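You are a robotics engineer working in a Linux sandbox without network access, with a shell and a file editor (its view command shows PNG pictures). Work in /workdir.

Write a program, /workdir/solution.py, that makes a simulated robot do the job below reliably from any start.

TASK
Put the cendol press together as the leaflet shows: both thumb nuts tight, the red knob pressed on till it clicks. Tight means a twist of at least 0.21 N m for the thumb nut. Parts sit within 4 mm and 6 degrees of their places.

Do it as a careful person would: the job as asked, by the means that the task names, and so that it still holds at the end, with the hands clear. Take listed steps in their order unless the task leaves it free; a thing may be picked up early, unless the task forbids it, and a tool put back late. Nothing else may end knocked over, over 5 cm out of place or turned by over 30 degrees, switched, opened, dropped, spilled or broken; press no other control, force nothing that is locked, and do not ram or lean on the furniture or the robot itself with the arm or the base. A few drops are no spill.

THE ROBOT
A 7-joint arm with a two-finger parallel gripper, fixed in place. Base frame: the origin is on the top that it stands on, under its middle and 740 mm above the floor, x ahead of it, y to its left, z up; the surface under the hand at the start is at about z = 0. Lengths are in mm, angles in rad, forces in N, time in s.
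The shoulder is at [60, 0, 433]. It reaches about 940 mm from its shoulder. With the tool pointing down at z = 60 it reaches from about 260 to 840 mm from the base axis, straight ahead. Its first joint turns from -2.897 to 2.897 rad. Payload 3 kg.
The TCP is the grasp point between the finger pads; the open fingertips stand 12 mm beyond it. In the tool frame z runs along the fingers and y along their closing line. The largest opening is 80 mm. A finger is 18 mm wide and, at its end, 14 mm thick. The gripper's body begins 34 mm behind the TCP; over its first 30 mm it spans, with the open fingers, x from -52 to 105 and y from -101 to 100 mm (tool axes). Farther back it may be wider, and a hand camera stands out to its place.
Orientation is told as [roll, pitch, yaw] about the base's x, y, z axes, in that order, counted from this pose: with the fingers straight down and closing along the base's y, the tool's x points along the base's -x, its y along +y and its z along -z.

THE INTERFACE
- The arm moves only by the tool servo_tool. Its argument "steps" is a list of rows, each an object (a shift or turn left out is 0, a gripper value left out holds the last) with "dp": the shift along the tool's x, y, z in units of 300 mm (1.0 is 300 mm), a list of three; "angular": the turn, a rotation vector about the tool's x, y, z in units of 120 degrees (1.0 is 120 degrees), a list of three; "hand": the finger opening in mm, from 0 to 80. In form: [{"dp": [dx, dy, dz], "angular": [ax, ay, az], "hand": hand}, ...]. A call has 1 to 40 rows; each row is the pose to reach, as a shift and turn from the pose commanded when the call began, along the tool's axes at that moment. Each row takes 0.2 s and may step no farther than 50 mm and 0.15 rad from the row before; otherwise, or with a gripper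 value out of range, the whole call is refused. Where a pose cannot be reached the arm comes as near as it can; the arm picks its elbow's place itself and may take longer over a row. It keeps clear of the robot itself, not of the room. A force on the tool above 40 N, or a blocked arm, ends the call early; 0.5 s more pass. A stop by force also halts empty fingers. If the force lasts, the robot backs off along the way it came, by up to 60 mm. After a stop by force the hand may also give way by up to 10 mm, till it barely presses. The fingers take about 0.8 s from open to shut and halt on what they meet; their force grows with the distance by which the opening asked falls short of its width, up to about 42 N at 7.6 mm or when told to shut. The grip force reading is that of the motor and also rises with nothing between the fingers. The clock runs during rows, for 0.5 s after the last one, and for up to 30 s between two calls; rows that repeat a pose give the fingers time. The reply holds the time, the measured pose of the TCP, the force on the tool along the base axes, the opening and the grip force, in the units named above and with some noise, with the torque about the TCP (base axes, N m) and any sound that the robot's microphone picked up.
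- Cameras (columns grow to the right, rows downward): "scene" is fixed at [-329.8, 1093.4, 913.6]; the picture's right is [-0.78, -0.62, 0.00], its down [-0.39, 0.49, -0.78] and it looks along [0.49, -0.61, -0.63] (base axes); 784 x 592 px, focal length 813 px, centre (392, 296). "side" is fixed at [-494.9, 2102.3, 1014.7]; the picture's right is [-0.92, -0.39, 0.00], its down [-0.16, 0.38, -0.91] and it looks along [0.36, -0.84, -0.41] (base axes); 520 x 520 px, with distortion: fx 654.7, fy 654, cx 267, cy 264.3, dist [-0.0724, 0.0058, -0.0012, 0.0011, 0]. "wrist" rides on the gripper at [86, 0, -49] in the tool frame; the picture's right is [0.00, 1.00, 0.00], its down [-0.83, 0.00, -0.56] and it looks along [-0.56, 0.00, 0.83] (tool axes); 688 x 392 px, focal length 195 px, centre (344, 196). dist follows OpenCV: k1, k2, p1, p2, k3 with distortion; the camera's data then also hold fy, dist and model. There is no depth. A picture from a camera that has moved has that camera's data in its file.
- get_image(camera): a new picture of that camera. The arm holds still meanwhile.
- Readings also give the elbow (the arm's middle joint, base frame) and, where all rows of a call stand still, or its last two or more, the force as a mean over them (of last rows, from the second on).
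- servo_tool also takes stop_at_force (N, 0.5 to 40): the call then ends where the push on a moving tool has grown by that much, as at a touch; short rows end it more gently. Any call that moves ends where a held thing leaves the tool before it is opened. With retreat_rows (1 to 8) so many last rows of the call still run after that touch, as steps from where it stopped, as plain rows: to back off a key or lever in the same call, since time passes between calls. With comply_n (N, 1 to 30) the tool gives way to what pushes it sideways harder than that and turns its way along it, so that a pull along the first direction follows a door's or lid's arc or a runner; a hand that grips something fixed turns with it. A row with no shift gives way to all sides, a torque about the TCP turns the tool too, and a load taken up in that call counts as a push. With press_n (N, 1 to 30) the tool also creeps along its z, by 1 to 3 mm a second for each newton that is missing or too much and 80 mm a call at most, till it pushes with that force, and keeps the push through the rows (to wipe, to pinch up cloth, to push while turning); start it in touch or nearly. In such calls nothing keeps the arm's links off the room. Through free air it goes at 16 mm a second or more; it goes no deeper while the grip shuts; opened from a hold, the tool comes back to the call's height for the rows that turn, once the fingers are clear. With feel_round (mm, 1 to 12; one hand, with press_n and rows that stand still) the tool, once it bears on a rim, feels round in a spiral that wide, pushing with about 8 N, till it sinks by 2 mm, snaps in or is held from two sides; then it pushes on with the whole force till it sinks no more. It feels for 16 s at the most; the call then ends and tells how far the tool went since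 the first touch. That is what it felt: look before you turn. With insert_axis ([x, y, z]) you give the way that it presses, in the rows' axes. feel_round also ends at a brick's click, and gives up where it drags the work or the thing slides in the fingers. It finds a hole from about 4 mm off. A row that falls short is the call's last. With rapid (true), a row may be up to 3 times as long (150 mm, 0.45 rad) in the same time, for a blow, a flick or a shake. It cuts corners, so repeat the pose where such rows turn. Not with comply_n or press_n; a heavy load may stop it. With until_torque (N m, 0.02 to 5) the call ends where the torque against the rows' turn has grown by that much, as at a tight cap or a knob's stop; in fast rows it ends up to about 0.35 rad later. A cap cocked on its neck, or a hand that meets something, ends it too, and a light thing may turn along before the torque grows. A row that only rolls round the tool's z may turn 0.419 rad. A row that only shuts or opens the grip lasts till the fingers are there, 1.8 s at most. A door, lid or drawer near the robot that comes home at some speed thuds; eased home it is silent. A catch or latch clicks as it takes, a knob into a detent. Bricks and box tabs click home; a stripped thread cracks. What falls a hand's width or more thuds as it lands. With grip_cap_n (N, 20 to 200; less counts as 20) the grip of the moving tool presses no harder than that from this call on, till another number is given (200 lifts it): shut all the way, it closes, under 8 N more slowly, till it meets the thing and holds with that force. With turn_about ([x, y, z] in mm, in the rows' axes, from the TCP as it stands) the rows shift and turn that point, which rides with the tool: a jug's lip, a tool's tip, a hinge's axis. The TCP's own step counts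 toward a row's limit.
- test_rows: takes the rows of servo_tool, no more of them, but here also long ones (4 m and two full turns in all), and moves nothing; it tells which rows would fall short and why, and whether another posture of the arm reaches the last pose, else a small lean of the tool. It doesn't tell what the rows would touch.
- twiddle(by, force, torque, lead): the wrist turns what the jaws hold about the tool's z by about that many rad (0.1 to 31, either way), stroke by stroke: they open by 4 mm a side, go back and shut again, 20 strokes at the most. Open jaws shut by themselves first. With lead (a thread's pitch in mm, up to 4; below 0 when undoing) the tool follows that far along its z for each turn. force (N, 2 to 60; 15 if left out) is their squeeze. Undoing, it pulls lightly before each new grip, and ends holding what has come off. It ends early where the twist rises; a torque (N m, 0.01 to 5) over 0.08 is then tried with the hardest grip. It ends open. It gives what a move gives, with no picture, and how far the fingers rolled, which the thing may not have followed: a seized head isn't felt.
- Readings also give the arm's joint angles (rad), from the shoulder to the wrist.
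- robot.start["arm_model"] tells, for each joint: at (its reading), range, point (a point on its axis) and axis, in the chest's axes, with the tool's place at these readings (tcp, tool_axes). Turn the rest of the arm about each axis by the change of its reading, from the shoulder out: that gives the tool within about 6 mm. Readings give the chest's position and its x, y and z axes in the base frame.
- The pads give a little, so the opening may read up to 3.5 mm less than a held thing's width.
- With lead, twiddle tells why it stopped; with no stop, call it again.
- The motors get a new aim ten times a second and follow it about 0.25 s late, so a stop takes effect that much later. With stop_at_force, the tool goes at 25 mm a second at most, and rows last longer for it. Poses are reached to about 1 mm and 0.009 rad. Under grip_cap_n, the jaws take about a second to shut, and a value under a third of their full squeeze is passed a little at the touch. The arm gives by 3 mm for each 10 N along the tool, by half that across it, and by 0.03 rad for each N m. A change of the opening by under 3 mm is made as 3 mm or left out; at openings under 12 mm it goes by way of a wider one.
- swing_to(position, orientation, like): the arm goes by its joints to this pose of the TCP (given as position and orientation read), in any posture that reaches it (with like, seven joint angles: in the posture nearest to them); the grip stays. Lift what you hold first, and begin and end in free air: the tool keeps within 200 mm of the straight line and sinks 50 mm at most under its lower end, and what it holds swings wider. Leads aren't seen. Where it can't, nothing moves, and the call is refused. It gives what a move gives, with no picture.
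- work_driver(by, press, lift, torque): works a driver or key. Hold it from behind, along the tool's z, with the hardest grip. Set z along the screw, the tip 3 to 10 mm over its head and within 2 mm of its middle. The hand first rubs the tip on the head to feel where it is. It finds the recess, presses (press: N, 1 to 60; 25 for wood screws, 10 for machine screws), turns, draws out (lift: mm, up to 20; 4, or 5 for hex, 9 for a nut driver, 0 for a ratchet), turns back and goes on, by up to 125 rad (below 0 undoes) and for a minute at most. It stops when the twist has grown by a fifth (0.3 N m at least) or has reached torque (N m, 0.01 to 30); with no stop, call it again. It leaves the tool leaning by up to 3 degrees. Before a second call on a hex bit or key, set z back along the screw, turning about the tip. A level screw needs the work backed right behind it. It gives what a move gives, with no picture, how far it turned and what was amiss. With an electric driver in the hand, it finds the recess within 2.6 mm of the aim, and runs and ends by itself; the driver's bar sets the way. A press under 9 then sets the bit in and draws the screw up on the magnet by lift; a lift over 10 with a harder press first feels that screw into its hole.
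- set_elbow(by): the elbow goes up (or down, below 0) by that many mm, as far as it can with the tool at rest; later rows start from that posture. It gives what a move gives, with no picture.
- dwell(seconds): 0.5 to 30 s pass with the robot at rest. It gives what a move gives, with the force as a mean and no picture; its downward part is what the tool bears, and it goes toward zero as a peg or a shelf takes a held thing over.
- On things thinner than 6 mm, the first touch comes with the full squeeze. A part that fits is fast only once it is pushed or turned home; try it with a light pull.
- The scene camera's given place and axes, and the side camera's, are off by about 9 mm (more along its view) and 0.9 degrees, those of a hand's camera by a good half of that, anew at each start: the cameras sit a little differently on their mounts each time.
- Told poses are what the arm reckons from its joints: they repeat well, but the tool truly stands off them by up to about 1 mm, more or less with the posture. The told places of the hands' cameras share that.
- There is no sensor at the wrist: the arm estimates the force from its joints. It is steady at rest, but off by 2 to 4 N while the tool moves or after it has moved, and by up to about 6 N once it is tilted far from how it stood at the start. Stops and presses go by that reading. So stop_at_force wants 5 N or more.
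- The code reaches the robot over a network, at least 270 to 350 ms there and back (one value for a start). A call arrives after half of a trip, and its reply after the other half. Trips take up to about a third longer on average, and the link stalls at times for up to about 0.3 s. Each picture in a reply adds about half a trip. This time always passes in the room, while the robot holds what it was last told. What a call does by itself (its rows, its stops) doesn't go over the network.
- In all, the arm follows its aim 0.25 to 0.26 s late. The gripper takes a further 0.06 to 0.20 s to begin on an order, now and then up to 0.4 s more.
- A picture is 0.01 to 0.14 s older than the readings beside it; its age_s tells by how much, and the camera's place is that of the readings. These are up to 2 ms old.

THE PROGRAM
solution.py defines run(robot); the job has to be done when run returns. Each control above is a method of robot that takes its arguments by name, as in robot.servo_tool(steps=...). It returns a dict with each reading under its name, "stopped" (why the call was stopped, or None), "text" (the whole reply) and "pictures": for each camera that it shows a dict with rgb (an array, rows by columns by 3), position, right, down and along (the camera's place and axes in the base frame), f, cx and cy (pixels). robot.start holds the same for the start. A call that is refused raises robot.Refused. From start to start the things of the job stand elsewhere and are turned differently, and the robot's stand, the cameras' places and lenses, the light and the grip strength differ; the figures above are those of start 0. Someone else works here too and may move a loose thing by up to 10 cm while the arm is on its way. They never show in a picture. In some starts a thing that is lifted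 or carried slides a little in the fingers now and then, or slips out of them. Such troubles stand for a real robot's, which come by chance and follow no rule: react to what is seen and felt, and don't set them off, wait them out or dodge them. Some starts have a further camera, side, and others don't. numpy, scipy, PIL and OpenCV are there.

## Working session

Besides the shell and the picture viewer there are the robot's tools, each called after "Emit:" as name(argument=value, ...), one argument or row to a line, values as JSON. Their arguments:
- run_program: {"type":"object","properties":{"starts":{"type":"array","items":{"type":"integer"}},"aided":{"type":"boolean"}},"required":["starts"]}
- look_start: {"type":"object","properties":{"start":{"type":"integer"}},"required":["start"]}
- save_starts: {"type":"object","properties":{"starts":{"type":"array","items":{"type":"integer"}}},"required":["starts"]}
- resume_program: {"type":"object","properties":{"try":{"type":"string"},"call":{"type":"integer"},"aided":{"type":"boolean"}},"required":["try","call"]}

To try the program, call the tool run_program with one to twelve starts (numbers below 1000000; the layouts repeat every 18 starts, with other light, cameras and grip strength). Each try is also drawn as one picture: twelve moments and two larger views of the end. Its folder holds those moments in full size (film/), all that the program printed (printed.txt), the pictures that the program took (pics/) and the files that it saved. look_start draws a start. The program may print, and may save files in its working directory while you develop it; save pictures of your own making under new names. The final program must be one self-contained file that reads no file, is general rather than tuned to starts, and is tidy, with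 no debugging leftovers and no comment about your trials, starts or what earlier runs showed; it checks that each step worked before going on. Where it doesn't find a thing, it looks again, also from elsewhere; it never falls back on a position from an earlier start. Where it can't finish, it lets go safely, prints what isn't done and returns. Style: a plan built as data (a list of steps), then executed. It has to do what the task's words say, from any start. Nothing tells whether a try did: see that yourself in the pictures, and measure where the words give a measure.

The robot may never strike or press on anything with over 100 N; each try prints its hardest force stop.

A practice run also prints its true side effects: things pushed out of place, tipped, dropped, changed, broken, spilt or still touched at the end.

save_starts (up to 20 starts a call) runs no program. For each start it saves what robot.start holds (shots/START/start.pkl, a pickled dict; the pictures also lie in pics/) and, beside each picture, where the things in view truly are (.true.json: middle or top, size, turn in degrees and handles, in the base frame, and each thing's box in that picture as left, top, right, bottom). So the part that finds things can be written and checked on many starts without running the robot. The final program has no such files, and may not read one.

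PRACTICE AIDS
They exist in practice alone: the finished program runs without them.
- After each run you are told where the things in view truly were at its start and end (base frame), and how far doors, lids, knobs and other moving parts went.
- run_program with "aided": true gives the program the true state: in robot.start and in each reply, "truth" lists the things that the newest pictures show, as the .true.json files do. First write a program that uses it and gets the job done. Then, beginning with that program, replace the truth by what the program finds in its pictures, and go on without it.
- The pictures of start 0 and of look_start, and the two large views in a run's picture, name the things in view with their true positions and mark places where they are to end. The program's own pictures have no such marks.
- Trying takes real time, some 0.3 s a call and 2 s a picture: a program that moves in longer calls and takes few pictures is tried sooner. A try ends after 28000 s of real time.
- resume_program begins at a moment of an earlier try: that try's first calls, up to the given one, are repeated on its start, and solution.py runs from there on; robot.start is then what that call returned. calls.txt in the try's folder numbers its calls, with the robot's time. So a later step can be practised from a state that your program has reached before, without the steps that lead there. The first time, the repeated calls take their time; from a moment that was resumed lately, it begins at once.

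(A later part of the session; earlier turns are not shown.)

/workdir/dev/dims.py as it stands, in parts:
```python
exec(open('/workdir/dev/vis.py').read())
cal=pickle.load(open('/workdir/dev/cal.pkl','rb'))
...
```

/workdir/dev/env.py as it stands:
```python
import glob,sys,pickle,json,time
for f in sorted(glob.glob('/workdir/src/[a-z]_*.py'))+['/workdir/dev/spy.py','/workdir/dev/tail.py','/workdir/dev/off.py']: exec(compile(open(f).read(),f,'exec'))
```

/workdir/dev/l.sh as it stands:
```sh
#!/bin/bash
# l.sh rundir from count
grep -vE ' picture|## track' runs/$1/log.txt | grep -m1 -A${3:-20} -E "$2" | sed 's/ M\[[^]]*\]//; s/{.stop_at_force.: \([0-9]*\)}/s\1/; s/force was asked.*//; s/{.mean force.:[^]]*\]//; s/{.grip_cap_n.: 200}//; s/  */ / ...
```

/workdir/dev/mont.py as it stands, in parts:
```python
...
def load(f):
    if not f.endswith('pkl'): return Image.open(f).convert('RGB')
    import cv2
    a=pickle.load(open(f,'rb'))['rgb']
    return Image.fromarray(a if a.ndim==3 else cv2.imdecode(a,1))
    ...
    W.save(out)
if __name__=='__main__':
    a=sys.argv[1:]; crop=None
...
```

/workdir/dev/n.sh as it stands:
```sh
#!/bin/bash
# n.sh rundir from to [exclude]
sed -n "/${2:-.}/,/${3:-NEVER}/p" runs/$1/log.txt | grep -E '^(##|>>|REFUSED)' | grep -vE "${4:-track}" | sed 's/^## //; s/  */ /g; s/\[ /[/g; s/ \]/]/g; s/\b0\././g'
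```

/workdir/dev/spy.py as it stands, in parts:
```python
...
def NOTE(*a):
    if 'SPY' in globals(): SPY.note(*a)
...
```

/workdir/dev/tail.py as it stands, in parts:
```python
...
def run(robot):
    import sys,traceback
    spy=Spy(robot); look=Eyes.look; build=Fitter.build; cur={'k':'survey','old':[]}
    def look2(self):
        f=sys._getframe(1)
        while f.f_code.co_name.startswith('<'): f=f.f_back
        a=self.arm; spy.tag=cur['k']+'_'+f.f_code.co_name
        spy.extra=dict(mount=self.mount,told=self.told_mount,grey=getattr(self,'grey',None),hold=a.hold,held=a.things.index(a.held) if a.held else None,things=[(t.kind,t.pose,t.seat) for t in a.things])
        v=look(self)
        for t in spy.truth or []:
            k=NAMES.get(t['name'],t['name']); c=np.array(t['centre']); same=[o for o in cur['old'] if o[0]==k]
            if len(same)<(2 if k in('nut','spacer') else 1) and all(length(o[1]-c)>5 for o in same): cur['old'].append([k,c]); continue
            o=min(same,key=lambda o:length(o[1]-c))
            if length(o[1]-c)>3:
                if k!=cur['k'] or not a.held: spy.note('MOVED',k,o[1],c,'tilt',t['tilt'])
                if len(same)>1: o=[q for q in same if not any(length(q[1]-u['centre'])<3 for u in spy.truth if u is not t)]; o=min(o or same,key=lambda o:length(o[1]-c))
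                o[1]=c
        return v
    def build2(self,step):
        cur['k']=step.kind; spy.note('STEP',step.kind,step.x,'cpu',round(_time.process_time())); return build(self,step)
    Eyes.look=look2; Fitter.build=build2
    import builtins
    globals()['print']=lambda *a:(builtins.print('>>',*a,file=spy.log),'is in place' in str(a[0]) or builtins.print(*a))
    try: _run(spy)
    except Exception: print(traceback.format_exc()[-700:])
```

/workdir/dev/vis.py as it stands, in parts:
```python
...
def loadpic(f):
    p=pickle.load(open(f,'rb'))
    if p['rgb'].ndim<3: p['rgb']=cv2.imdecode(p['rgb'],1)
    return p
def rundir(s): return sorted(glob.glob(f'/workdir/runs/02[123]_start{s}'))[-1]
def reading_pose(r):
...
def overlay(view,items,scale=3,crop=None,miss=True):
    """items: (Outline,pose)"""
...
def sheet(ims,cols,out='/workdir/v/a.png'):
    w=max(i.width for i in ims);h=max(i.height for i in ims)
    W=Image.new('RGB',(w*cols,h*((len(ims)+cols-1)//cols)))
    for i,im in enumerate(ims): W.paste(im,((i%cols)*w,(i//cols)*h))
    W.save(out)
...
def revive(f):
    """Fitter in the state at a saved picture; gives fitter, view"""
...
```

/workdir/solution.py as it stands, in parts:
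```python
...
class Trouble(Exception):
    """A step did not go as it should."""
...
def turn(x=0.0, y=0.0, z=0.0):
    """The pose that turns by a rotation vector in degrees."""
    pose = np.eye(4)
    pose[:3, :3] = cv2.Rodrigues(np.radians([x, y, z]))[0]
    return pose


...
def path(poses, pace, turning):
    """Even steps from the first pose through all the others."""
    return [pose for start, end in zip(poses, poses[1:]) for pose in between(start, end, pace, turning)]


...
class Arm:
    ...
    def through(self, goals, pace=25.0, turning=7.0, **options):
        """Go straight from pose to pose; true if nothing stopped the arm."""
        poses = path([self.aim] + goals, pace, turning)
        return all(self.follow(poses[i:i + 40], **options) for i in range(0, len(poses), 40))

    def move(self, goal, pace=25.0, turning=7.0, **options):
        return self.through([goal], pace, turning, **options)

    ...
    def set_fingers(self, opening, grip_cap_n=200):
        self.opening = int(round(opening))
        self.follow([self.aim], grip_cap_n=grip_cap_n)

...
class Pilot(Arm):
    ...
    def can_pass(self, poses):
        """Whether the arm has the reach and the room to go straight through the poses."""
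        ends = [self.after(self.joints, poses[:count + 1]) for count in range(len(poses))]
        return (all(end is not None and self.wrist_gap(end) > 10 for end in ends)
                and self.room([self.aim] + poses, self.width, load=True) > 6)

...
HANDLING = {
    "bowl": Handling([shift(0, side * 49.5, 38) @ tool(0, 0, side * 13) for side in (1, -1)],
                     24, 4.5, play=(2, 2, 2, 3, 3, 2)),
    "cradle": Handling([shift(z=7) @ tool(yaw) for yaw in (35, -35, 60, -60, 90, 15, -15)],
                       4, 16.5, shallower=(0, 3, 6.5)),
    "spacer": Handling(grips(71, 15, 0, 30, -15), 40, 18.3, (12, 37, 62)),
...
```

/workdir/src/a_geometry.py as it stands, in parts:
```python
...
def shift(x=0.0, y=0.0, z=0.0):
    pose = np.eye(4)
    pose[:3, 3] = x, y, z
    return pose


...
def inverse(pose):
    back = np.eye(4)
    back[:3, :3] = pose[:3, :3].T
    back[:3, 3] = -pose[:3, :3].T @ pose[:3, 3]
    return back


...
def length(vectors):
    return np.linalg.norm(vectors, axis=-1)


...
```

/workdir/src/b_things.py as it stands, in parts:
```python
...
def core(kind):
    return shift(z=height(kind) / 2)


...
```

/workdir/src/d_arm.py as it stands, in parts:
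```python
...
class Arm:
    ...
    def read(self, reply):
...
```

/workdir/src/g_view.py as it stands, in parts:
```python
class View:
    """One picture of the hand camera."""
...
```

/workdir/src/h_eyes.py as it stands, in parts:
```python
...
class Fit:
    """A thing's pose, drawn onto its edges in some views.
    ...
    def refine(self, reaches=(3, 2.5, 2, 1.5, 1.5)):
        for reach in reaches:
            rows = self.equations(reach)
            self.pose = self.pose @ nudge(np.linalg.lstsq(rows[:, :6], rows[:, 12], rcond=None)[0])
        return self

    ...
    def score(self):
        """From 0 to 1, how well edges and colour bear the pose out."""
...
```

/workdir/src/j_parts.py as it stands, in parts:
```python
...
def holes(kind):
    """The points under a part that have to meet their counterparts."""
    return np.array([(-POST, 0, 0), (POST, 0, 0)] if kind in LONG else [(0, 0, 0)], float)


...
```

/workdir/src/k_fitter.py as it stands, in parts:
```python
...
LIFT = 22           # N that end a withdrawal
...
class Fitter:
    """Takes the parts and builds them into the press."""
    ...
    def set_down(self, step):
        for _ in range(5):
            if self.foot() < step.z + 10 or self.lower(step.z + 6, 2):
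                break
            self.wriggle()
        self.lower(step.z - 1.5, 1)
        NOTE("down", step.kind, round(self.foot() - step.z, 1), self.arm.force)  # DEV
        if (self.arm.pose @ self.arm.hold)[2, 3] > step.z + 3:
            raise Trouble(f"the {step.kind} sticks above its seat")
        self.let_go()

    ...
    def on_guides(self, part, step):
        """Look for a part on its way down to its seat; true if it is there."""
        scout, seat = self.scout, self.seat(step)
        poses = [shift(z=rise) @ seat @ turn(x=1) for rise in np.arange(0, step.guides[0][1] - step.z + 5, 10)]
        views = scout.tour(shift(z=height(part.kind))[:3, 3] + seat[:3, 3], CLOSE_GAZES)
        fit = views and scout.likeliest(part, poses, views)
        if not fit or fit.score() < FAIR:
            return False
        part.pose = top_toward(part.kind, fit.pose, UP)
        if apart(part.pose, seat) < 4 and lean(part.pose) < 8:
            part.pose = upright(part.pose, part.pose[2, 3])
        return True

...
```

Emit:
resume_program(
  try="050_start8",
  call=108,
  aided=true,
)

```text
start 8: the program ran to its end; ended at 232 s after 13 calls; force stops 0; side effects: none; picture: runs/051_start8/film.png
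truly, at the start (base frame, mm): press base middle [289.0, 264.0, 89.0], turned -88.0 degrees; enamel bowl middle [356.0, 492.0, 24.0], turned -88.0 degrees; spacer middle [328.0, 111.0, 41.0], turned -34.0 degrees; spacer middle [362.0, -58.0, 41.0], turned -87.0 degrees; cradle plate middle [261.0, 11.0, 23.0], turned -87.0 degrees; yoke bar middle [188.0, 7.0, 25.0], turned -87.0 degrees; sieve cup middle [217.0, 630.0, 15.0], turned -88.0 degrees; barrel middle [377.0, 635.0, 34.0], turned -88.0 degrees; plunger middle [297.0, 632.0, 78.0], turned -88.0 degrees; barrel lid middle [241.0, 547.0, 12.0], turned -82.0 degrees; thumb nut middle [356.0, 44.0, 12.0], turned -87.0 degrees; thumb nut middle [359.0, -12.0, 12.0], turned -87.0 degrees; palm knob middle [258.0, 457.0, 20.0], turned -160.0 degrees; cendol press leaflet middle [545.0, 252.0, 133.0], turned -90.0 degrees; ribbed tray middle [283.0, 12.0, 10.0], turned -87.0 degrees
truly, at the end (base frame, mm): press base middle [289.0, 264.0, 89.0], turned -87.0 degrees; enamel bowl middle [290.0, 264.0, 38.0], turned -129.0 degrees; spacer middle [328.0, 111.0, 41.0], turned -34.0 degrees; spacer middle [362.0, -58.0, 41.0], turned -87.0 degrees; cradle plate middle [290.0, 265.0, 74.0], turned -87.0 degrees; yoke bar middle [188.0, 7.0, 25.0], turned -87.0 degrees; sieve cup middle [217.0, 630.0, 15.0], turned -88.0 degrees; barrel middle [377.0, 635.0, 34.0], turned -88.0 degrees; plunger middle [297.0, 632.0, 78.0], turned -88.0 degrees; barrel lid middle [241.0, 547.0, 12.0], turned -82.0 degrees; thumb nut middle [356.0, 44.0, 12.0], turned -87.0 degrees; thumb nut middle [359.0, -12.0, 12.0], turned -87.0 degrees; palm knob middle [258.0, 457.0, 20.0], turned -160.0 degrees; cendol press leaflet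 middle [545.0, 252.0, 133.0], turned -90.0 degrees; draining tray middle [295.0, 550.0, 7.0], turned -88.0 degrees; ribbed tray middle [283.0, 12.0, 10.0], turned -87.0 degrees
The press is assembled.
```

```bash
cd /workdir && W=150 dev/l.sh 051_start8 'STEP' 14 | sed 's/ q\[[^]]*\]//'; grep -E 'stopped' runs/044_start9/log.txt | grep -v 'changed by as much\|torque' | cut -c1-330; python3 dev/res.py 050_start10 107 1 1
```

```text
STEP cradle 0 cpu 1
1 t195.9 servo40 s13 p[290.4,265.0,168.5] o[.005,.001,2.662] F[-2.2,4.4,-.2] w16.8/.1 stopped in row 7: the force on
2 t204.5 servo39 s22 p[290.3,264.3,165.3] o[.007,.004,2.663] F[-1.2,1.4,-2.3] w17.0/.1 
3 t213.3 servo40 s13 p[290.2,264.5,85.8] o[.007,.004,2.663] F[-.2,3.1,-2.2] w17.0/.0 
4 t214.6 servo2 s13 p[290.3,264.5,81.8] o[.007,.004,2.665] F[.5,4.5,-.2] w17.0/.0 
5 t217.0 servo8 s13 p[290.1,264.4,77.1] o[.002,.001,2.662] F[-1.9,1.5,1.7] w17.0/.1 
down cradle 1.0 [-1.9 1.5 1.7]
6 t218.1 servo1 p[290.0,264.6,77.2] o[.002,.001,2.664] F[-1.2,.6,2.0] w16.8/.1 
7 t220.1 servo1 p[289.8,264.9,77.1] o[.004,.009,2.662] F[-.3,3.1,.8] w3.6/.1 }
8 t225.8 servo16 s22 p[289.9,264.6,198.6] o[.005,.009,2.662] F[-.9,1.7,-1.5] w3.6/.1 
9 t227.1 servo2 p[263.9,253.0,203.6] o[.002,.011,2.662] F[-1.3,2.5,1.6] w3.6/.0 
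11 t229.4 servo5 p[279.2,320.4,208.9] o[.005,.002,2.662] F[-1.3,4.6,.4] w3.6/.1 
pinpoint base 291 .86 [-.02 -.17 -.22 .01 -. -.03] err [.4 .3 -.2 -.5]
inspect cradle 256 .8 [.62 -.62 .81] .2 err [-. -.1 .8 -.4]
>> The cradle is in place.
100 t186.2 servo8 {'stop_at_force': 13} p[317.7,180.8,77.0] o[-0.004,0.0,-2.543] F[0.7,0.9,0.0] M[-0.04,-0.11,0.22] w17.0/0.0 q[0.59,0.47,0.03,2.86,0.05,-0.19,-3.17] stopped in row 8: the force on the tool passed its limit at  
```

Emit:
resume_program(
  try="050_start10",
  call=107,
  aided=true,
)

```text
start 10: the program ran to its end; ended at 228 s after 13 calls; force stops 0; side effects: none; picture: runs/052_start10/film.png
truly, at the start (base frame, mm): press base middle [278.0, 385.0, 89.0], turned 9.0 degrees; enamel bowl middle [333.0, 596.0, 24.0], turned 40.0 degrees; spacer middle [321.0, 242.0, 37.0], turned 179.0 degrees; spacer middle [324.0, 180.0, 41.0], turned -135.0 degrees; cradle plate middle [263.0, 110.0, 23.0], turned -90.0 degrees; yoke bar middle [190.0, 110.0, 25.0], turned -90.0 degrees; sieve cup middle [195.0, 695.0, 15.0], turned -64.0 degrees; barrel middle [370.0, 717.0, 34.0], turned -90.0 degrees; plunger middle [301.0, 731.0, 78.0], turned 83.0 degrees; barrel lid middle [200.0, 615.0, 12.0], turned 87.0 degrees; thumb nut middle [335.0, 129.0, 12.0], turned -7.0 degrees; thumb nut middle [329.0, 33.0, 12.0], turned -90.0 degrees; palm knob middle [210.0, 553.0, 20.0], turned -90.0 degrees; draining tray middle [285.0, 635.0, 7.0], turned -90.0 degrees; cendol press leaflet middle [557.0, 432.0, 133.0], turned -89.0 degrees
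truly, at the end (base frame, mm): press base middle [278.0, 385.0, 89.0], turned 9.0 degrees; enamel bowl middle [278.0, 385.0, 38.0], turned -80.0 degrees; spacer middle [321.0, 242.0, 37.0], turned 179.0 degrees; spacer middle [324.0, 180.0, 41.0], turned -135.0 degrees; cradle plate middle [278.0, 385.0, 74.0], turned 9.0 degrees; yoke bar middle [190.0, 110.0, 25.0], turned -90.0 degrees; sieve cup middle [195.0, 695.0, 15.0], turned -64.0 degrees; barrel middle [370.0, 717.0, 34.0], turned -90.0 degrees; plunger middle [301.0, 731.0, 78.0], turned 83.0 degrees; barrel lid middle [200.0, 615.0, 12.0], turned 87.0 degrees; thumb nut middle [335.0, 129.0, 12.0], turned -7.0 degrees; thumb nut middle [329.0, 33.0, 12.0], turned -90.0 degrees; palm knob middle [210.0, 553.0, 20.0], turned -90.0 degrees; draining tray middle [285.0, 635.0, 7.0], turned -90.0 degrees; cendol press leaflet middle [557.0, 432.0, 133.0], turned -89.0 degrees; ribbed tray middle [285.0, 110.0, 10.0], turned -90.0 degrees
The press is assembled.
```

```bash
cd /workdir && W=150 dev/l.sh 052_start10 'STEP' 7 | sed 's/ q\[[^]]*\]//'; sed -i 's/self.lower(step.z - 1.5, 1)/self.lower(step.z - 1.5, 0.6)/' src/k_fitter.py; cat > dev/slip.py <<'EOF'

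_rng=None; _withdraw=Fitter.withdraw; _dropped=[]
def _withdraw2(self):
    global _rng
    a=self.arm
    if _rng is None: _rng=np.random.default_rng(int(abs(a.pose[0,3])*10)+SEED)
    if a.held and a.held not in _dropped and a.held.kind in DROP:
        _dropped.append(a.held); h=_rng.uniform(*HEIGHT); top=self.way_out[-1]
        ps=[p for p in path([a.aim]+self.way_out,4,3) if p[2,3]<a.aim[2,3]+h]
        a.through(ps[-1:],8,stop_at_force=LIFT); H=HANDLING[a.held.kind]
        kick=a.aim@turn(*_rng.uniform(-KICK,KICK,2))
        if a.can_pass([kick]): a.move(kick)
        NOTE('SLIP',a.held.kind,round(h)); a.set_fingers(H.opening); a.set_fingers(H.gripping)
        raise Trouble('test slip')
    return _withdraw(self)
Fitter.withdraw=_withdraw2
EOF
cat > dev/mkslip.sh <<'EOF'
#!/bin/bash
# mkslip.sh "python settings"
cd /workdir; (cat src/[a-z]_*.py dev/spy.py; echo "SEED=0; DROP=list(HANDLING); HEIGHT=(30,80); KICK=12; $1"; cat dev/slip.py dev/tail.py) > solution.py; python3 -m py_compile solution.py && wc -l solution.py
EOF
chmod +x dev/mkslip.sh; sed -i "s/'is in place' in str(a\[0\]) or/'is in place' in str(a[0]) or 'test slip' in str(a[0]) or/" dev/tail.py; dev/mkslip.sh
```

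```text
STEP cradle 0 cpu 1
1 t192.8 servo40 s13 p[278.0,386.1,168.5] o[.003,.006,2.663] F[1.5,-1.1,-3.8] w18.2/.1 stopped in row 9: the force 
2 t201.5 servo39 s22 p[277.9,385.9,166.2] o[.002,.002,2.663] F[-.6,-.6,-3.7] w18.2/.1 
3 t210.4 servo40 s13 p[278.2,385.8,86.7] o[.002,.002,2.665] F[1.0,-1.6,-4.0] w18.2/.1 
4 t211.6 servo2 s13 p[277.8,386.0,81.9] o[.003,.002,2.665] F[-3.0,-3.8,-1.8] w18.2/.0 
5 t214.1 servo8 s13 p[278.0,385.9,77.3] o[.002,-.001,2.665] F[-3.9,-5.9,6.5] w18.2/.1 
down cradle .8 [-3.9 -5.9 6.5]
6 t215.1 servo1 p[278.0,385.9,77.3] o[.004,-.001,2.665] F[-1.8,-2.1,.3] w18.2/.0 
2096 solution.py
```

Emit:
run_program(
  starts=[15,16,17],
  aided=true,
)

```text
start 15: the program ran to its end; ended at 3103 s after 1584 calls; force stops 0; side effects: none; picture: runs/053_start15/film.png
truly, at the start (base frame, mm): press base middle [347.0, -103.0, 89.0], turned 58.0 degrees; enamel bowl middle [509.0, 21.0, 24.0], turned -135.0 degrees; spacer middle [247.0, -266.0, 41.0], turned -135.0 degrees; spacer middle [140.0, -371.0, 41.0], turned -135.0 degrees; cradle plate middle [126.0, -249.0, 23.0], turned -135.0 degrees; yoke bar middle [74.0, -197.0, 25.0], turned -135.0 degrees; sieve cup middle [514.0, 217.0, 15.0], turned -135.0 degrees; barrel middle [627.0, 104.0, 34.0], turned -135.0 degrees; plunger middle [535.0, 134.0, 78.0], turned -147.0 degrees; barrel lid middle [456.0, 159.0, 12.0], turned -135.0 degrees; thumb nut middle [214.0, -299.0, 12.0], turned -135.0 degrees; thumb nut middle [174.0, -338.0, 12.0], turned -135.0 degrees; palm knob middle [371.0, 116.0, 20.0], turned -18.0 degrees; draining tray middle [509.0, 106.0, 7.0], turned -135.0 degrees; green napkin middle [692.0, 285.0, 15.0], its own corners [[657.0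, 290.0, 1.0], [660.0, 330.0, 30.0], [691.0, 371.0, 3.0], [707.0, 164.0, 1.0]], 29% lying open; cendol press leaflet middle [510.0, -259.0, 133.0], turned -132.0 degrees
truly, at the end (base frame, mm): press base middle [347.0, -103.0, 89.0], turned 58.0 degrees; enamel bowl middle [348.0, -104.0, 38.0], turned -143.0 degrees; spacer middle [307.0, -167.0, 115.0], turned -141.0 degrees; spacer middle [388.0, -39.0, 115.0], turned -67.0 degrees; cradle plate middle [347.0, -103.0, 74.0], turned 58.0 degrees; yoke bar middle [348.0, -103.0, 158.0], turned 58.0 degrees; sieve cup middle [347.0, -104.0, 82.0], turned -175.0 degrees; barrel middle [347.0, -104.0, 112.0], turned -138.0 degrees; plunger middle [347.0, -103.0, 156.0], turned 165.0 degrees; barrel lid middle [347.0, -104.0, 144.0], turned -94.0 degrees; thumb nut middle [306.0, -167.0, 172.0], turned -104.0 degrees; thumb nut middle [388.0, -39.0, 172.0], turned -16.0 degrees; palm knob middle [347.0, -103.0, 238.0], turned -98.0 degrees; cendol press leaflet middle [510.0, -259.0, 133.0], turned -132.0 degrees; ribbed tray middle [141.0, -265.0, 10.0], turned -135.0 degrees; draining tray middle [509.0, 106.0, 7.0], turned -135.0 degrees
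Attempt 2 at the cradle: the cradle does not pass the post.
Attempt 2 at the nut: the hand has no room to turn the nut.
Attempt 3 at the nut: the hand has no room to turn the nut.
The press is assembled.

start 16: the program ran to its end; ended at 3380 s after 1630 calls; force stops 0; side effects: none; picture: runs/053_start16/film.png
truly, at the start (base frame, mm): press base middle [303.0, 274.0, 89.0], turned 169.0 degrees; enamel bowl middle [345.0, 475.0, 24.0], turned -90.0 degrees; spacer middle [360.0, 85.0, 41.0], turned -90.0 degrees; spacer middle [360.0, -65.0, 41.0], turned -90.0 degrees; cradle plate middle [263.0, 10.0, 23.0], turned -90.0 degrees; yoke bar middle [190.0, 10.0, 25.0], turned -90.0 degrees; sieve cup middle [210.0, 617.0, 15.0], turned -90.0 degrees; barrel middle [370.0, 617.0, 34.0], turned -90.0 degrees; plunger middle [290.0, 617.0, 78.0], turned -90.0 degrees; barrel lid middle [186.0, 449.0, 12.0], turned -69.0 degrees; thumb nut middle [360.0, 38.0, 12.0], turned -90.0 degrees; thumb nut middle [360.0, -18.0, 12.0], turned -90.0 degrees; palm knob middle [307.0, 563.0, 20.0], turned -92.0 degrees; draining tray middle [285.0, 535.0, 7.0], turned -90.0 degrees; cendol press leaflet middle [543.0, 352.0, 133.0], turned -90.0 degrees
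truly, at the end (base frame, mm): press base middle [303.0, 273.0, 89.0], turned 169.0 degrees; enamel bowl middle [302.0, 274.0, 38.0], turned -166.0 degrees; spacer middle [377.0, 258.0, 115.0], turned -23.0 degrees; spacer middle [228.0, 288.0, 115.0], turned -23.0 degrees; cradle plate middle [303.0, 274.0, 74.0], turned -11.0 degrees; yoke bar middle [302.0, 274.0, 158.0], turned -11.0 degrees; sieve cup middle [303.0, 274.0, 82.0], turned -62.0 degrees; barrel middle [303.0, 274.0, 112.0], turned -122.0 degrees; plunger middle [303.0, 274.0, 156.0], turned -109.0 degrees; barrel lid middle [303.0, 274.0, 144.0], turned -50.0 degrees; thumb nut middle [377.0, 258.0, 172.0], turned 77.0 degrees; thumb nut middle [228.0, 288.0, 172.0], turned -102.0 degrees; palm knob middle [303.0, 274.0, 238.0], turned -88.0 degrees; cendol press leaflet middle [543.0, 352.0, 133.0], turned -90.0 degrees; ribbed tray middle [285.0, 10.0, 10.0], turned -90.0 degrees; draining tray middle [285.0, 537.0, 7.0], turned -90.0 degrees
Attempt 1 at the bowl: the fingers do not hold the bowl.
Attempt 2 at the nut: the nut has slid too far in the fingers.
Attempt 3 at the nut: the nut does not pass the post.
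Attempt 4 at the nut: the nut does not pass the post.
The press is assembled.

start 17: the program ran to its end; ended at 2210 s after 809 calls; force stops 0; side effects: none; picture: runs/053_start17/film.png
truly, at the start (base frame, mm): press base middle [383.0, -16.0, 89.0], turned -136.0 degrees; enamel bowl middle [604.0, 86.0, 24.0], turned -130.0 degrees; spacer middle [330.0, -176.0, 41.0], turned -13.0 degrees; spacer middle [178.0, -274.0, 41.0], turned -74.0 degrees; cradle plate middle [193.0, -179.0, 23.0], turned -135.0 degrees; yoke bar middle [141.0, -127.0, 25.0], turned -135.0 degrees; sieve cup middle [594.0, 282.0, 15.0], turned -130.0 degrees; barrel middle [715.0, 178.0, 34.0], turned -130.0 degrees; plunger middle [655.0, 230.0, 78.0], turned -130.0 degrees; barrel lid middle [566.0, 190.0, 12.0], turned -43.0 degrees; thumb nut middle [266.0, -214.0, 12.0], turned 167.0 degrees; thumb nut middle [242.0, -267.0, 12.0], turned -135.0 degrees; palm knob middle [498.0, 106.0, 20.0], turned -124.0 degrees; cendol press leaflet middle [582.0, -221.0, 133.0], turned -135.0 degrees; draining tray middle [598.0, 171.0, 7.0], turned -130.0 degrees
truly, at the end (base frame, mm): press base middle [383.0, -16.0, 89.0], turned -136.0 degrees; enamel bowl middle [384.0, -17.0, 38.0], turned -138.0 degrees; spacer middle [286.0, -134.0, 13.0], turned 54.0 degrees; spacer middle [299.0, -226.0, 41.0], turned -114.0 degrees; cradle plate middle [383.0, -16.0, 74.0], turned 44.0 degrees; yoke bar middle [141.0, -127.0, 25.0], turned -135.0 degrees; sieve cup middle [594.0, 282.0, 15.0], turned -130.0 degrees; barrel middle [715.0, 178.0, 34.0], turned -130.0 degrees; plunger middle [655.0, 230.0, 78.0], turned -130.0 degrees; barrel lid middle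 [566.0, 190.0, 12.0], turned -43.0 degrees; thumb nut middle [323.0, -353.0, 8.0], turned 57.0 degrees; thumb nut middle [350.0, -424.0, 8.0], turned 179.0 degrees; palm knob middle [498.0, 106.0, 20.0], turned -124.0 degrees; cendol press leaflet middle [582.0, -221.0, 133.0], turned -135.0 degrees; ribbed tray middle [208.0, -195.0, 10.0], turned -135.0 degrees
Attempt 5 at the spacer: the hand did not get to the spacer.
Stopping: the spacer could not be fitted. Not fitted: spacer, spacer, sieve, barrel, plunger, lid, yoke, nut, nut, knob.
```

```bash
cd /workdir && f(){ dev/n.sh $1 "$2" "$3" "$4" | sed 's/np.float64//; s/\.0\b//g; s/likeliest/L/' | cut -c1-${5:-110}; }; f 053_start17 'STEP spacer' NEVER 'track|gauge|pinpoint' | head -60; grep -E 'gauge' runs/053_start17/log.txt | grep spacer | head -8 | sed 's/  */ /g'
```

```text
STEP spacer -76 cpu 46
SLIP spacer 57
>> Attempt 1 at the spacer: test slip.
MOVED spacer [330. -176. 41.] [284. -137. 13.] tilt 90
L spacer [((.62), 92, [284, -137, 11])]
L spacer [((.83), 91, [284, -137, 13])]
SLIP nut 69
>> Attempt 2 at the spacer: test slip.
MOVED spacer [284. -137. 13.] [286. -134. 13.] tilt 90
MOVED nut [266. -214. 12.] [297. -177. 12.] tilt 180
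L spacer [((.67), 91, [286, -134, 11])]
L spacer [((.81), 90, [286, -134, 12])]
L nut [((.71), 180, [297, -177, 12])]
L nut [((.74), 180, [296, -177, 13])]
MOVED nut [297. -177. 12.] [274. -200. 187.] tilt 95
MOVED nut [242. -267. 12.] [275. -198. 18.] tilt 90
L nut [((.67), 89, [275, -198, 17])]
L nut [((.7), 88, [275, -198, 18])]
MOVED nut [242. -267. 12.] [324. -349. 178.] tilt 22
MOVED nut [242. -267. 12.] [323. -353. 8.] tilt 0
L nut [((.81), 0, [323, -353, 7])]
L nut [((.84), 0, [323, -353, 7])]
SLIP nut 47
>> Attempt 3 at the spacer: test slip.
MOVED nut [242. -267. 12.] [235. -265. 12.] tilt 0
L spacer [((.7), 92, [286, -133, 11])]
L spacer [((.81), 91, [286, -134, 12])]
L nut [((.8), 7, [235, -265, 12])]
L nut [((.84), 0, [235, -264, 12])]
MOVED nut [235. -265. 12.] [275. -250. 176.] tilt 0
MOVED nut [323. -353. 8.] [275. -251. 12.] tilt 0
L nut [((.82), 0, [275, -250, 11])]
L nut [((.84), 0, [275, -250, 12])]
MOVED nut [323. -353. 8.] [324. -301. 175.] tilt 1
MOVED nut [323. -353. 8.] [325. -300. 8.] tilt 0
L nut [((.84), 0, [324, -300, 8])]
L nut [((.84), 0, [324, -300, 7])]
MOVED nut [323. -353. 8.] [350. -424. 181.] tilt 1
MOVED nut [323. -353. 8.] [350. -424. 8.] tilt 0
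L nut [((.83), 0, [349, -423, 8])]
L nut [((.86), 0, [349, -423, 7])]
SLIP spacer 57
>> Attempt 4 at the spacer: test slip.
MOVED spacer [178. -274. 41.] [208. -273. 13.] tilt 90
L spacer [((.68), 91, [286, -134, 11])]
L spacer [((.8), 90, [286, -134, 12])]
L spacer [((.8), 91, [208, -273, 12])]
L spacer [((.83), 91, [208, -273, 12])]
MOVED spacer [226. -251. 164.] [225. -251. 41.] tilt 0
L spacer [((.82), 0, [225, -251, 40])]
L spacer [((.79), 0, [225, -251, 40])]
MOVED spacer [250. -276. 165.] [250. -275. 41.] tilt 0
L spacer [((.8), 0, [250, -275, 40])]
L spacer [((.75), 0, [250, -275, 40])]
MOVED spacer [286. -134. 13.] [275. -250. 41.] tilt 0
L spacer [((.8), 0, [275, -250, 40])]
L spacer [((.77), 0, [275, -249, 40])]
MOVED spacer [286. -134. 13.] [275. -250. 41.] tilt 0
L spacer [((.81), 0, [275, -250, 40])]
L spacer [((.78), 0, [275, -250, 40])]
## gauge spacer 49 0.84 0.5 [-0.04 0.51 -0.06 0.25 -0.34 0.1 ] err [-0.3 0.4 0.2]
## gauge spacer 50 0.92 0.5 [-0.28 0.25 -0.1 -0.02 -0.44 -0.01] err [-0.5 0.1 -0.2]
## gauge spacer 36 0.88 0.3 [ 0.43 0.44 -0.45 0.38 -0.52 -0.44] err [-37.8 1.5 12.6]
## gauge spacer 53 0.92 0.6 [ 0.11 0.25 0.12 -0.36 -0.61 -0.13] err [-0.5 0.6 -0.3]
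## gauge spacer 52 0.91 0.3 [-0.02 0.18 0. 0.02 -0.43 0. ] err [-0.3 -0.1 -0.6]
## gauge spacer 50 0.92 0.4 [ 0.15 0.2 0.06 -0.05 -0.58 -0.02] err [-0.5 -0.2 -0.3]
## gauge spacer 50 0.93 0.3 [ 0.24 -0.02 0.05 -0.07 -0.45 -0.03] err [-0.7 -0.1 -0.5]
## gauge spacer 50 0.93 0.6 [-0.18 0.34 -0.08 -0.15 -0.38 -0.05] err [-0.7 0.1 -0.4]
```

```bash
cd /workdir && for r in 053_start15 053_start16; do echo == $r; dev/n.sh $r . NEVER 'track|gauge|pinpoint|gate|down|inspect|in place|MOVED' | sed 's/np.float64//; s/\.0\b//g; s/likeliest [a-z]* /L/; s/ cpu.*//; s/\[((//; s/), /:/; s/, \[.*//; s/>> Attempt . at the [a-z]*: test slip.//' | tr '\n' ' ' | sed 's/STEP/\n/g' ; done
```

```text
== 053_start15
seek leaflet .6098932149079376 [511.1 -258.16 -.1] seek blue tray .7621829293705716 [509.22 105.28 .35] seek ribbed tray .7004260920563025 [139.08 -264.39 -2.21] seek bowl .9095499231695751 [509.66 21.35 3.28] seek sieve .750646445951993 [514.8 217.44 4.12] seek knob .6674886528153164 [370.95 116.24 4.3] seek lid .8288095926960607 [456.97 159.95 3.73] seek plunger .813343362701318 [535.03 134.67 4.] seek barrel .7165246821500361 [627.57 104.1 3.77] seek yoke .8297962355871463 [75. -196.92 19.] seek cradle .9018299680368796 [126.23 -248.98 19.2] seek spacer .9242945999178789 [140.62 -370.76 3.7] seek spacer .8236148659613594 [247.9 -265.62 3.71] seek nut .8062378693702378 [174.25 -337.77 3.96] seek nut .7564575849558073 [214.31 -298.66 3.56] 
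 bowl 0 SLIP bowl 45  L.95:0 L.93:0 
 cradle 0 SLIP cradle 62  L.91:11 L.86:11 L.79:6 L.81:2 L.9:0 L.84:0 >> Attempt 2 at the cradle: the cradle does not pass the post. L.89:0 L.84:0 
 spacer -76 SLIP spacer 73  L.19:73 L.19:89 L.89:0 L.8:0 
 spacer 76 SLIP spacer 52  L.82:89 L.88:89 L.8:0 L.74:0 
 sieve 0 SLIP sieve 31  L.82:1 L.81:0 REFUSED swing_to it found no way there; nothing moved [.52 .33 -1.02 2.51 -2.55 -.52 1.48] [348. -103. 213.] REFUSED swing_to it found no way there; nothing moved [.52 .07 -.97 2.54 -2.05 -.11 .97] [486. -108. 266.] 
 barrel 0 SLIP barrel 37  L.82:2 L.79:2 
 plunger 0 SLIP plunger 79  L.8:0 L.85:0 
 lid 0 SLIP lid 30  L.78:0 L.78:2 
 yoke 0 L.74:5 L.76:4 SLIP yoke 35  L.72:6 L.75:5 
 nut -76 SLIP nut 45  L.78:180 L.75:180 L.61:88 L.68:89 L.82:6 L.86:6 >> Attempt 2 at the nut: the hand has no room to turn the nut. L.71:3 >> Attempt 3 at the nut: the hand has no room to turn the nut. L.77:3 
 nut 76 SLIP nut 49  L.84:4 L.86:6 
 knob 0 SLIP knob 48  L.64:54 L.64:55 L.67:3 L.65:0 >> The press is assembled. == 053_start16
seek leaflet .6732420866316047 [543.55 353.02 -.62] seek blue tray .6956840267201169 [285.53 534.07 .04] seek ribbed tray .6767959418799387 [283.16 10.14 -2.3] seek bowl .882946258319009 [345.21 475.52 4.41] seek sieve .714283846291671 [210.7 617.39 4.94] seek knob .5957368693427252 [307.13 563.61 3.94] seek lid .7110714575380743 [186.41 449.89 3.87] seek plunger .7063126655812617 [290.5 617.45 4.34] seek barrel .6118295211770889 [370.21 616.86 3.76] seek yoke .7244663348330688 [190.09 10.44 18.68] seek cradle .8918326944684436 [263.11 10.43 19.28] seek spacer .8210769149247333 [359.99 -64.65 3.39] seek spacer .7794549875950267 [360.31 85.39 3.66] seek nut .7388327998779742 [359.98 -17.75 3.69] seek nut .739250800468577 [359.86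 38.34 3.93] 
 bowl 0 >> Attempt 1 at the bowl: the fingers do not hold the bowl. L.94:1 L.94:0 SLIP bowl 52  L.94:1 L.94:0 
 cradle 0 SLIP cradle 39  L.92:1 L.88:0 
 spacer -76 SLIP spacer 70  L.74:80 L.78:80 L.37:94 L.82:91 L.84:0 L.82:0 
 spacer 76 SLIP spacer 57  L.68:91 L.77:91 L.85:0 L.78:0 
 sieve 0 SLIP sieve 66  L.81:5 L.77:3 
 barrel 0 SLIP barrel 59  L.77:2 L.74:3 
 plunger 0 SLIP plunger 70  L.6:96 L.5:97 L.67:0 L.76:0 
 lid 0 SLIP lid 76  L.71:0 L.69:0 
 yoke 0 L.71:2 L.69:2 SLIP yoke 34  L.69:3 L.68:3 
 nut -76 SLIP nut 54  L.74:0 L.74:0 >> Attempt 2 at the nut: the nut has slid too far in the fingers. L.81:0 L.81:0 >> Attempt 3 at the nut: the nut does not pass the post. L.8:0 L.76:0 >> Attempt 4 at the nut: the nut does not pass the post. L.78:0 L.79:0 
 nut 76 SLIP nut 76  L.77:0 L.81:0 
 knob 0 SLIP knob 57  L.49:96 L.6:94 L.62:5 L.62:0 >> The press is assembled. 
```

```bash
cd /workdir && c(){ sed 's/np.float64//; s/\.0\b//g; s/likeliest/L/; s/pinpoint/pp/; s/(0, 0, 0)/o/' | cut -c1-${1:-110}; }; dev/n.sh 053_start16 'STEP bowl' 'Attempt 1' 'track' | c; echo; dev/n.sh 053_start16 'SLIP nut 54' 'Attempt 3' 'track' | c | head -60
```

```text
STEP bowl 0 cpu 12
pp bowl 186 .94 [-.35 -.04 .05 . -. -.] err [. .2 .]
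MOVED bowl [345. 475. 24.] [316. 489. 26.] tilt 3
pp bowl 266 .66 [.01 .01 .01 . -. -.] err [29. -13.8 2.]
>> Attempt 1 at the bowl: the fingers do not hold the bowl.

SLIP nut 54
>> Attempt 1 at the nut: test slip.
MOVED nut [360. 38. 12.] [396. 66. 12.] tilt 180
L nut [((.74), 0, [396, 66, 12])]
L nut [((.74), 0, [396, 66, 11])]
pp nut 114 .61 [1. -.2 .08 . . -.] err [1.1 -.1 .1]
pp nut 166 .5 [-.01 -.1 .16 . -. -.] err [1.1 -.2 .2]
gauge nut 46 .37 6.3 [-6.12 -.04 -.03 -.07 .06 .] err [-5. -.2 .2]
gauge nut 46 .35 2.1 [-.08 -. -1.26 .03 .58 .] err [-5.3 . 1.]
gauge nut 92 .31 .4 [-.04 -.29 -.04 .04 -.56 .13] err [-4.9 2. 1.6]
pp base 164 .93 [-1.45 -.23 -.01 . -. .07] err [1.8 -.2 -. -.3]
pp post 48 .58 [.42 .07 .07 -. . .] err [1.3 -.5 .1]
gauge nut 51 .44 18 [1.58 -.03 10.7 .1 7.03 -.01] err [-1.7 .5 -9.7]
>> Attempt 2 at the nut: the nut has slid too far in the fingers.
MOVED nut [324. 471. 181.] [325. 471. 12.] tilt 180
L nut [((.81), 0, [325, 471, 11])]
L nut [((.81), 0, [325, 471, 10])]
pp nut 122 .66 [-.1 .72 -.96 -. . -.] err [-.3 -2. -1.]
pp nut 184 .48 [. -.04 .11 . . .] err [-.3 -2.1 .1]
gauge nut 42 .37 6 [4.96 -.94 -. .26 -.23 .] err [1.7 -7. .1]
gauge nut 42 .39 .3 [-.02 .1 .18 -.03 .86 .04] err [1.3 -7.3 .3]
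gauge nut 82 .41 1.8 [.02 .92 -.83 .07 .94 .36] err [-7.3 1.2 .7]
pp base 75 .92 [1.26 .16 -.07 -. . -.12] err [.5 -.1 -.1 -.4]
pp post 48 .52 [.06 -. .08 . . .] err [.4 -.6 .1]
gauge nut 41 .39 .4 [-.01 .19 -.19 .03 -.44 .07] err [-6.9 1.3 .9]
pp post 56 .57 [.12 .02 .07 . . -.] err [.3 -.6 .1]
gauge nut 41 .4 .4 [-. .06 -.16 .12 .52 .02] err [-6.5 1.3 1.9]
gate nut post o -.3 [1.8 -.7 .6]
gauge nut 41 .41 .5 [-.04 .17 -.19 .09 .54 .07] err [-6.4 1.3 1.3]
pp post 56 .53 [.02 .38 .06 -. -. -.] err [.3 -1. .1]
gauge nut 40 .42 .3 [-.02 .05 -.07 .03 .46 .02] err [-6.9 1.5 1.8]
gate nut post o -.3 [.1 -1.1 .3]
gauge nut 40 .43 .5 [-.09 .17 -.12 .02 .54 .07] err [-6.9 1.5 2.]
pp post 56 .57 [.13 .09 .05 -. . -.] err [.3 -.7 .1]
gauge nut 40 .42 .4 [-.02 . -.13 .05 .47 .] err [-6.2 1.4 1.7]
gate nut post [.87 .5 .] -.4 [.7 -1.4 .4]
gauge nut 40 .39 .5 [-.05 .1 -.19 .03 .33 .04] err [-6.4 1.2 2.1]
pp post 56 .56 [.11 .18 .05 -. . -.] err [.3 -.8 .]
gauge nut 40 .41 .8 [-.01 -.18 -.37 .05 .46 -.07] err [-6.3 .6 1.8]
gate nut post [. 1. .] -.2 [-.5 -.5 -.4]
gauge nut 41 .39 .2 [-.04 .09 -.03 .03 .22 .03] err [-6.4 .7 2.1]
pp post 56 .57 [.13 .03 .06 . . -.] err [.3 -.6 .1]
gauge nut 41 .36 .4 [.01 .21 -.11 .02 .52 .09] err [-7. 1.2 1.9]
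gate nut post [-.87 .5 .] -.3 [-.8 .2 .3]
gauge nut 41 .41 .6 [-.03 .29 -.13 .01 1.02 .12] err [-6.9 1.4 2.4]
pp post 56 .54 [.08 .02 .06 . . .] err [.3 -.6 .1]
gauge nut 39 .4 .2 [-.01 -.1 -.07 .06 .19 -.04] err [-6.5 1.5 1.8]
gate nut post [-.87 -.5 .] -.3 [1.8 -1.9 -.2]
gauge nut 39 .44 .4 [-.06 .26 -.09 .04 .26 .1] err [-6.5 1.5 2.2]
pp post 56 .55 [.14 .02 .06 . . -.] err [.3 -.6 .1]
gauge nut 39 .38 .4 [-.01 .05 -.18 -. .45 .02] err [-6.6 1.5 1.6]
gate nut post [-. -1. .] -.6 [.7 -.9 1.]
gauge nut 39 .43 .6 [-.01 .29 -.15 -.02 .92 .12] err [-6.8 1.9 1.3]
pp post 58 .52 [.06 .17 .08 -. . -.] err [.3 -.8 .1]
gauge nut 39 .38 .2 [.04 -.1 -.11 .01 -.36 -.05] err [-6.2 1. 1.7]
gate nut post [.87 -.5 .] -.4 [.4 -3. 1.2]
>> Attempt 3 at the nut: the nut does not pass the post.
```

```bash
cd /workdir && cat > dev/nutflip.py <<'EOF'
exec(open('/workdir/dev/vis.py').read())
def groups(d,kind):
    fs=sorted(glob.glob(f'{d}/*_tour.pkl'),key=lambda f:int(f.split('/')[-1].split('_')[0])); log=open(d+'/log.txt').read().split('\n'); out=[]; cur=[]; k=0
    for l in log:
        if ' picture ' in l:
            if l.endswith('_tour'): cur.append(f"{d}/{int(l.split()[0]):03d}_{l.split()[2]}.pkl")
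            else: cur=[]; k=0
        if l.startswith('## likeliest'):
            k+=1
            if k==2:
                if l.split()[2]==kind and len(cur)>=6: out.append((cur[-6:],eval(l.split(kind,1)[1])[0]))
                cur=[]; k=0
    return out
def views_of(fs):
    F,v=revive(fs[-1]); V=[]
    for f in fs:
        p=loadpic(f); F.arm.width=p['reading']['width']; u=View(p,F.scout); u.pic=p; V.append(u)
    return F,V
if __name__=='__main__' and sys.argv[1:]:
  ims=[]
  for d in sys.argv[1:]:
    for fs,(m,l,c) in groups('/workdir/runs/'+d,'nut'):
        F,V=views_of(fs); T=min((t for t in V[-1].pic['truth'] if 'nut' in t['name']),key=lambda t:length(np.subtract(t['centre'],c)))
        if T['tilt'] not in(0,180): continue
        s=f"{d} {T['tilt']}"
        for flip in (0,180):
            fit=Fit('nut',shift(*T['centre'])@turn(x=flip)@inverse(core('nut')),V,[],(10,10,.3,.05,.05,.01),core('nut')).refine()
            s+=f" | {flip}: {fit.score():.2f} q{fit.quality:.2f} n{fit.count} {((fit.pose@core('nut'))[:3,3]-T['centre']).round(1)}"
            if len(ims)<12 and (T['tilt']==180) == (len(ims)<6): ims+=[overlay(o.view,[(o,fit.pose)],5,(50,50)) for o in fit.outlines[3:]]
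        print(s)
  sheet(ims,6)
EOF
python3 dev/nutflip.py 053_start16 053_start15 053_start17 | head -14; python3 - <<'EOF'
import pickle,glob
f=sorted(glob.glob('/workdir/runs/053_start16/*.pkl'),key=lambda f:int(f.split('/')[-1].split('_')[0]))[-1]
print([(t['centre'],t['tilt']) for t in pickle.load(open(f,'rb'))['truth'] if 'nut' in t['name']])
EOF
```

```text
053_start16 180 | 0: 0.77 q0.79 n317 [ 0.1  0.  -0.3] | 180: 0.76 q0.78 n399 [ 0.3  0.2 -0.1]
053_start16 180 | 0: 0.84 q0.87 n316 [ 0.   0.2 -0.4] | 180: 0.78 q0.80 n392 [0.  0.1 0.1]
053_start16 180 | 0: 0.79 q0.84 n328 [ 0.6  0.7 -0.4] | 180: 0.76 q0.81 n405 [0.9 0.7 0.3]
053_start16 180 | 0: 0.82 q0.86 n299 [-0.1 -0.1 -0.3] | 180: 0.75 q0.78 n379 [-0.  -0.1  0.2]
053_start16 0 | 0: 0.81 q0.83 n298 [ 0.3  0.2 -0.1] | 180: 0.58 q0.60 n377 [0.3 0.  0.3]
053_start15 180 | 0: 0.73 q0.76 n309 [ 0.4  0.4 -0.5] | 180: 0.76 q0.78 n387 [0.2 0.5 0.3]
053_start15 0 | 0: 0.83 q0.86 n323 [ 0.2  0.5 -0.1] | 180: 0.58 q0.59 n402 [0.3 0.5 0.3]
053_start15 0 | 0: 0.84 q0.87 n302 [ 0.3 -0.3  0. ] | 180: 0.59 q0.61 n381 [ 0.4 -0.4  0.2]
053_start17 180 | 0: 0.69 q0.76 n322 [-0.6  0.3 -0.4] | 180: 0.74 q0.81 n396 [-0.6  0.3  0.2]
053_start17 0 | 0: 0.85 q0.88 n351 [-0.5  0.5 -0.4] | 180: 0.59 q0.61 n350 [-0.   0.2  0.2]
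053_start17 0 | 0: 0.84 q0.87 n304 [-0.3  0.9 -0.1] | 180: 0.62 q0.63 n375 [-0.2  0.8  0.3]
053_start17 0 | 0: 0.84 q0.87 n319 [-0.5  0.8 -0.1] | 180: 0.61 q0.63 n396 [-0.1  0.6  0.2]
053_start17 0 | 0: 0.85 q0.87 n358 [-0.6 -0.2 -0.3] | 180: 0.57 q0.59 n357 [-0.2 -0.2  0.1]
[([377.0, 258.0, 172.0], 180), ([228.0, 288.0, 172.0], 0)]
```

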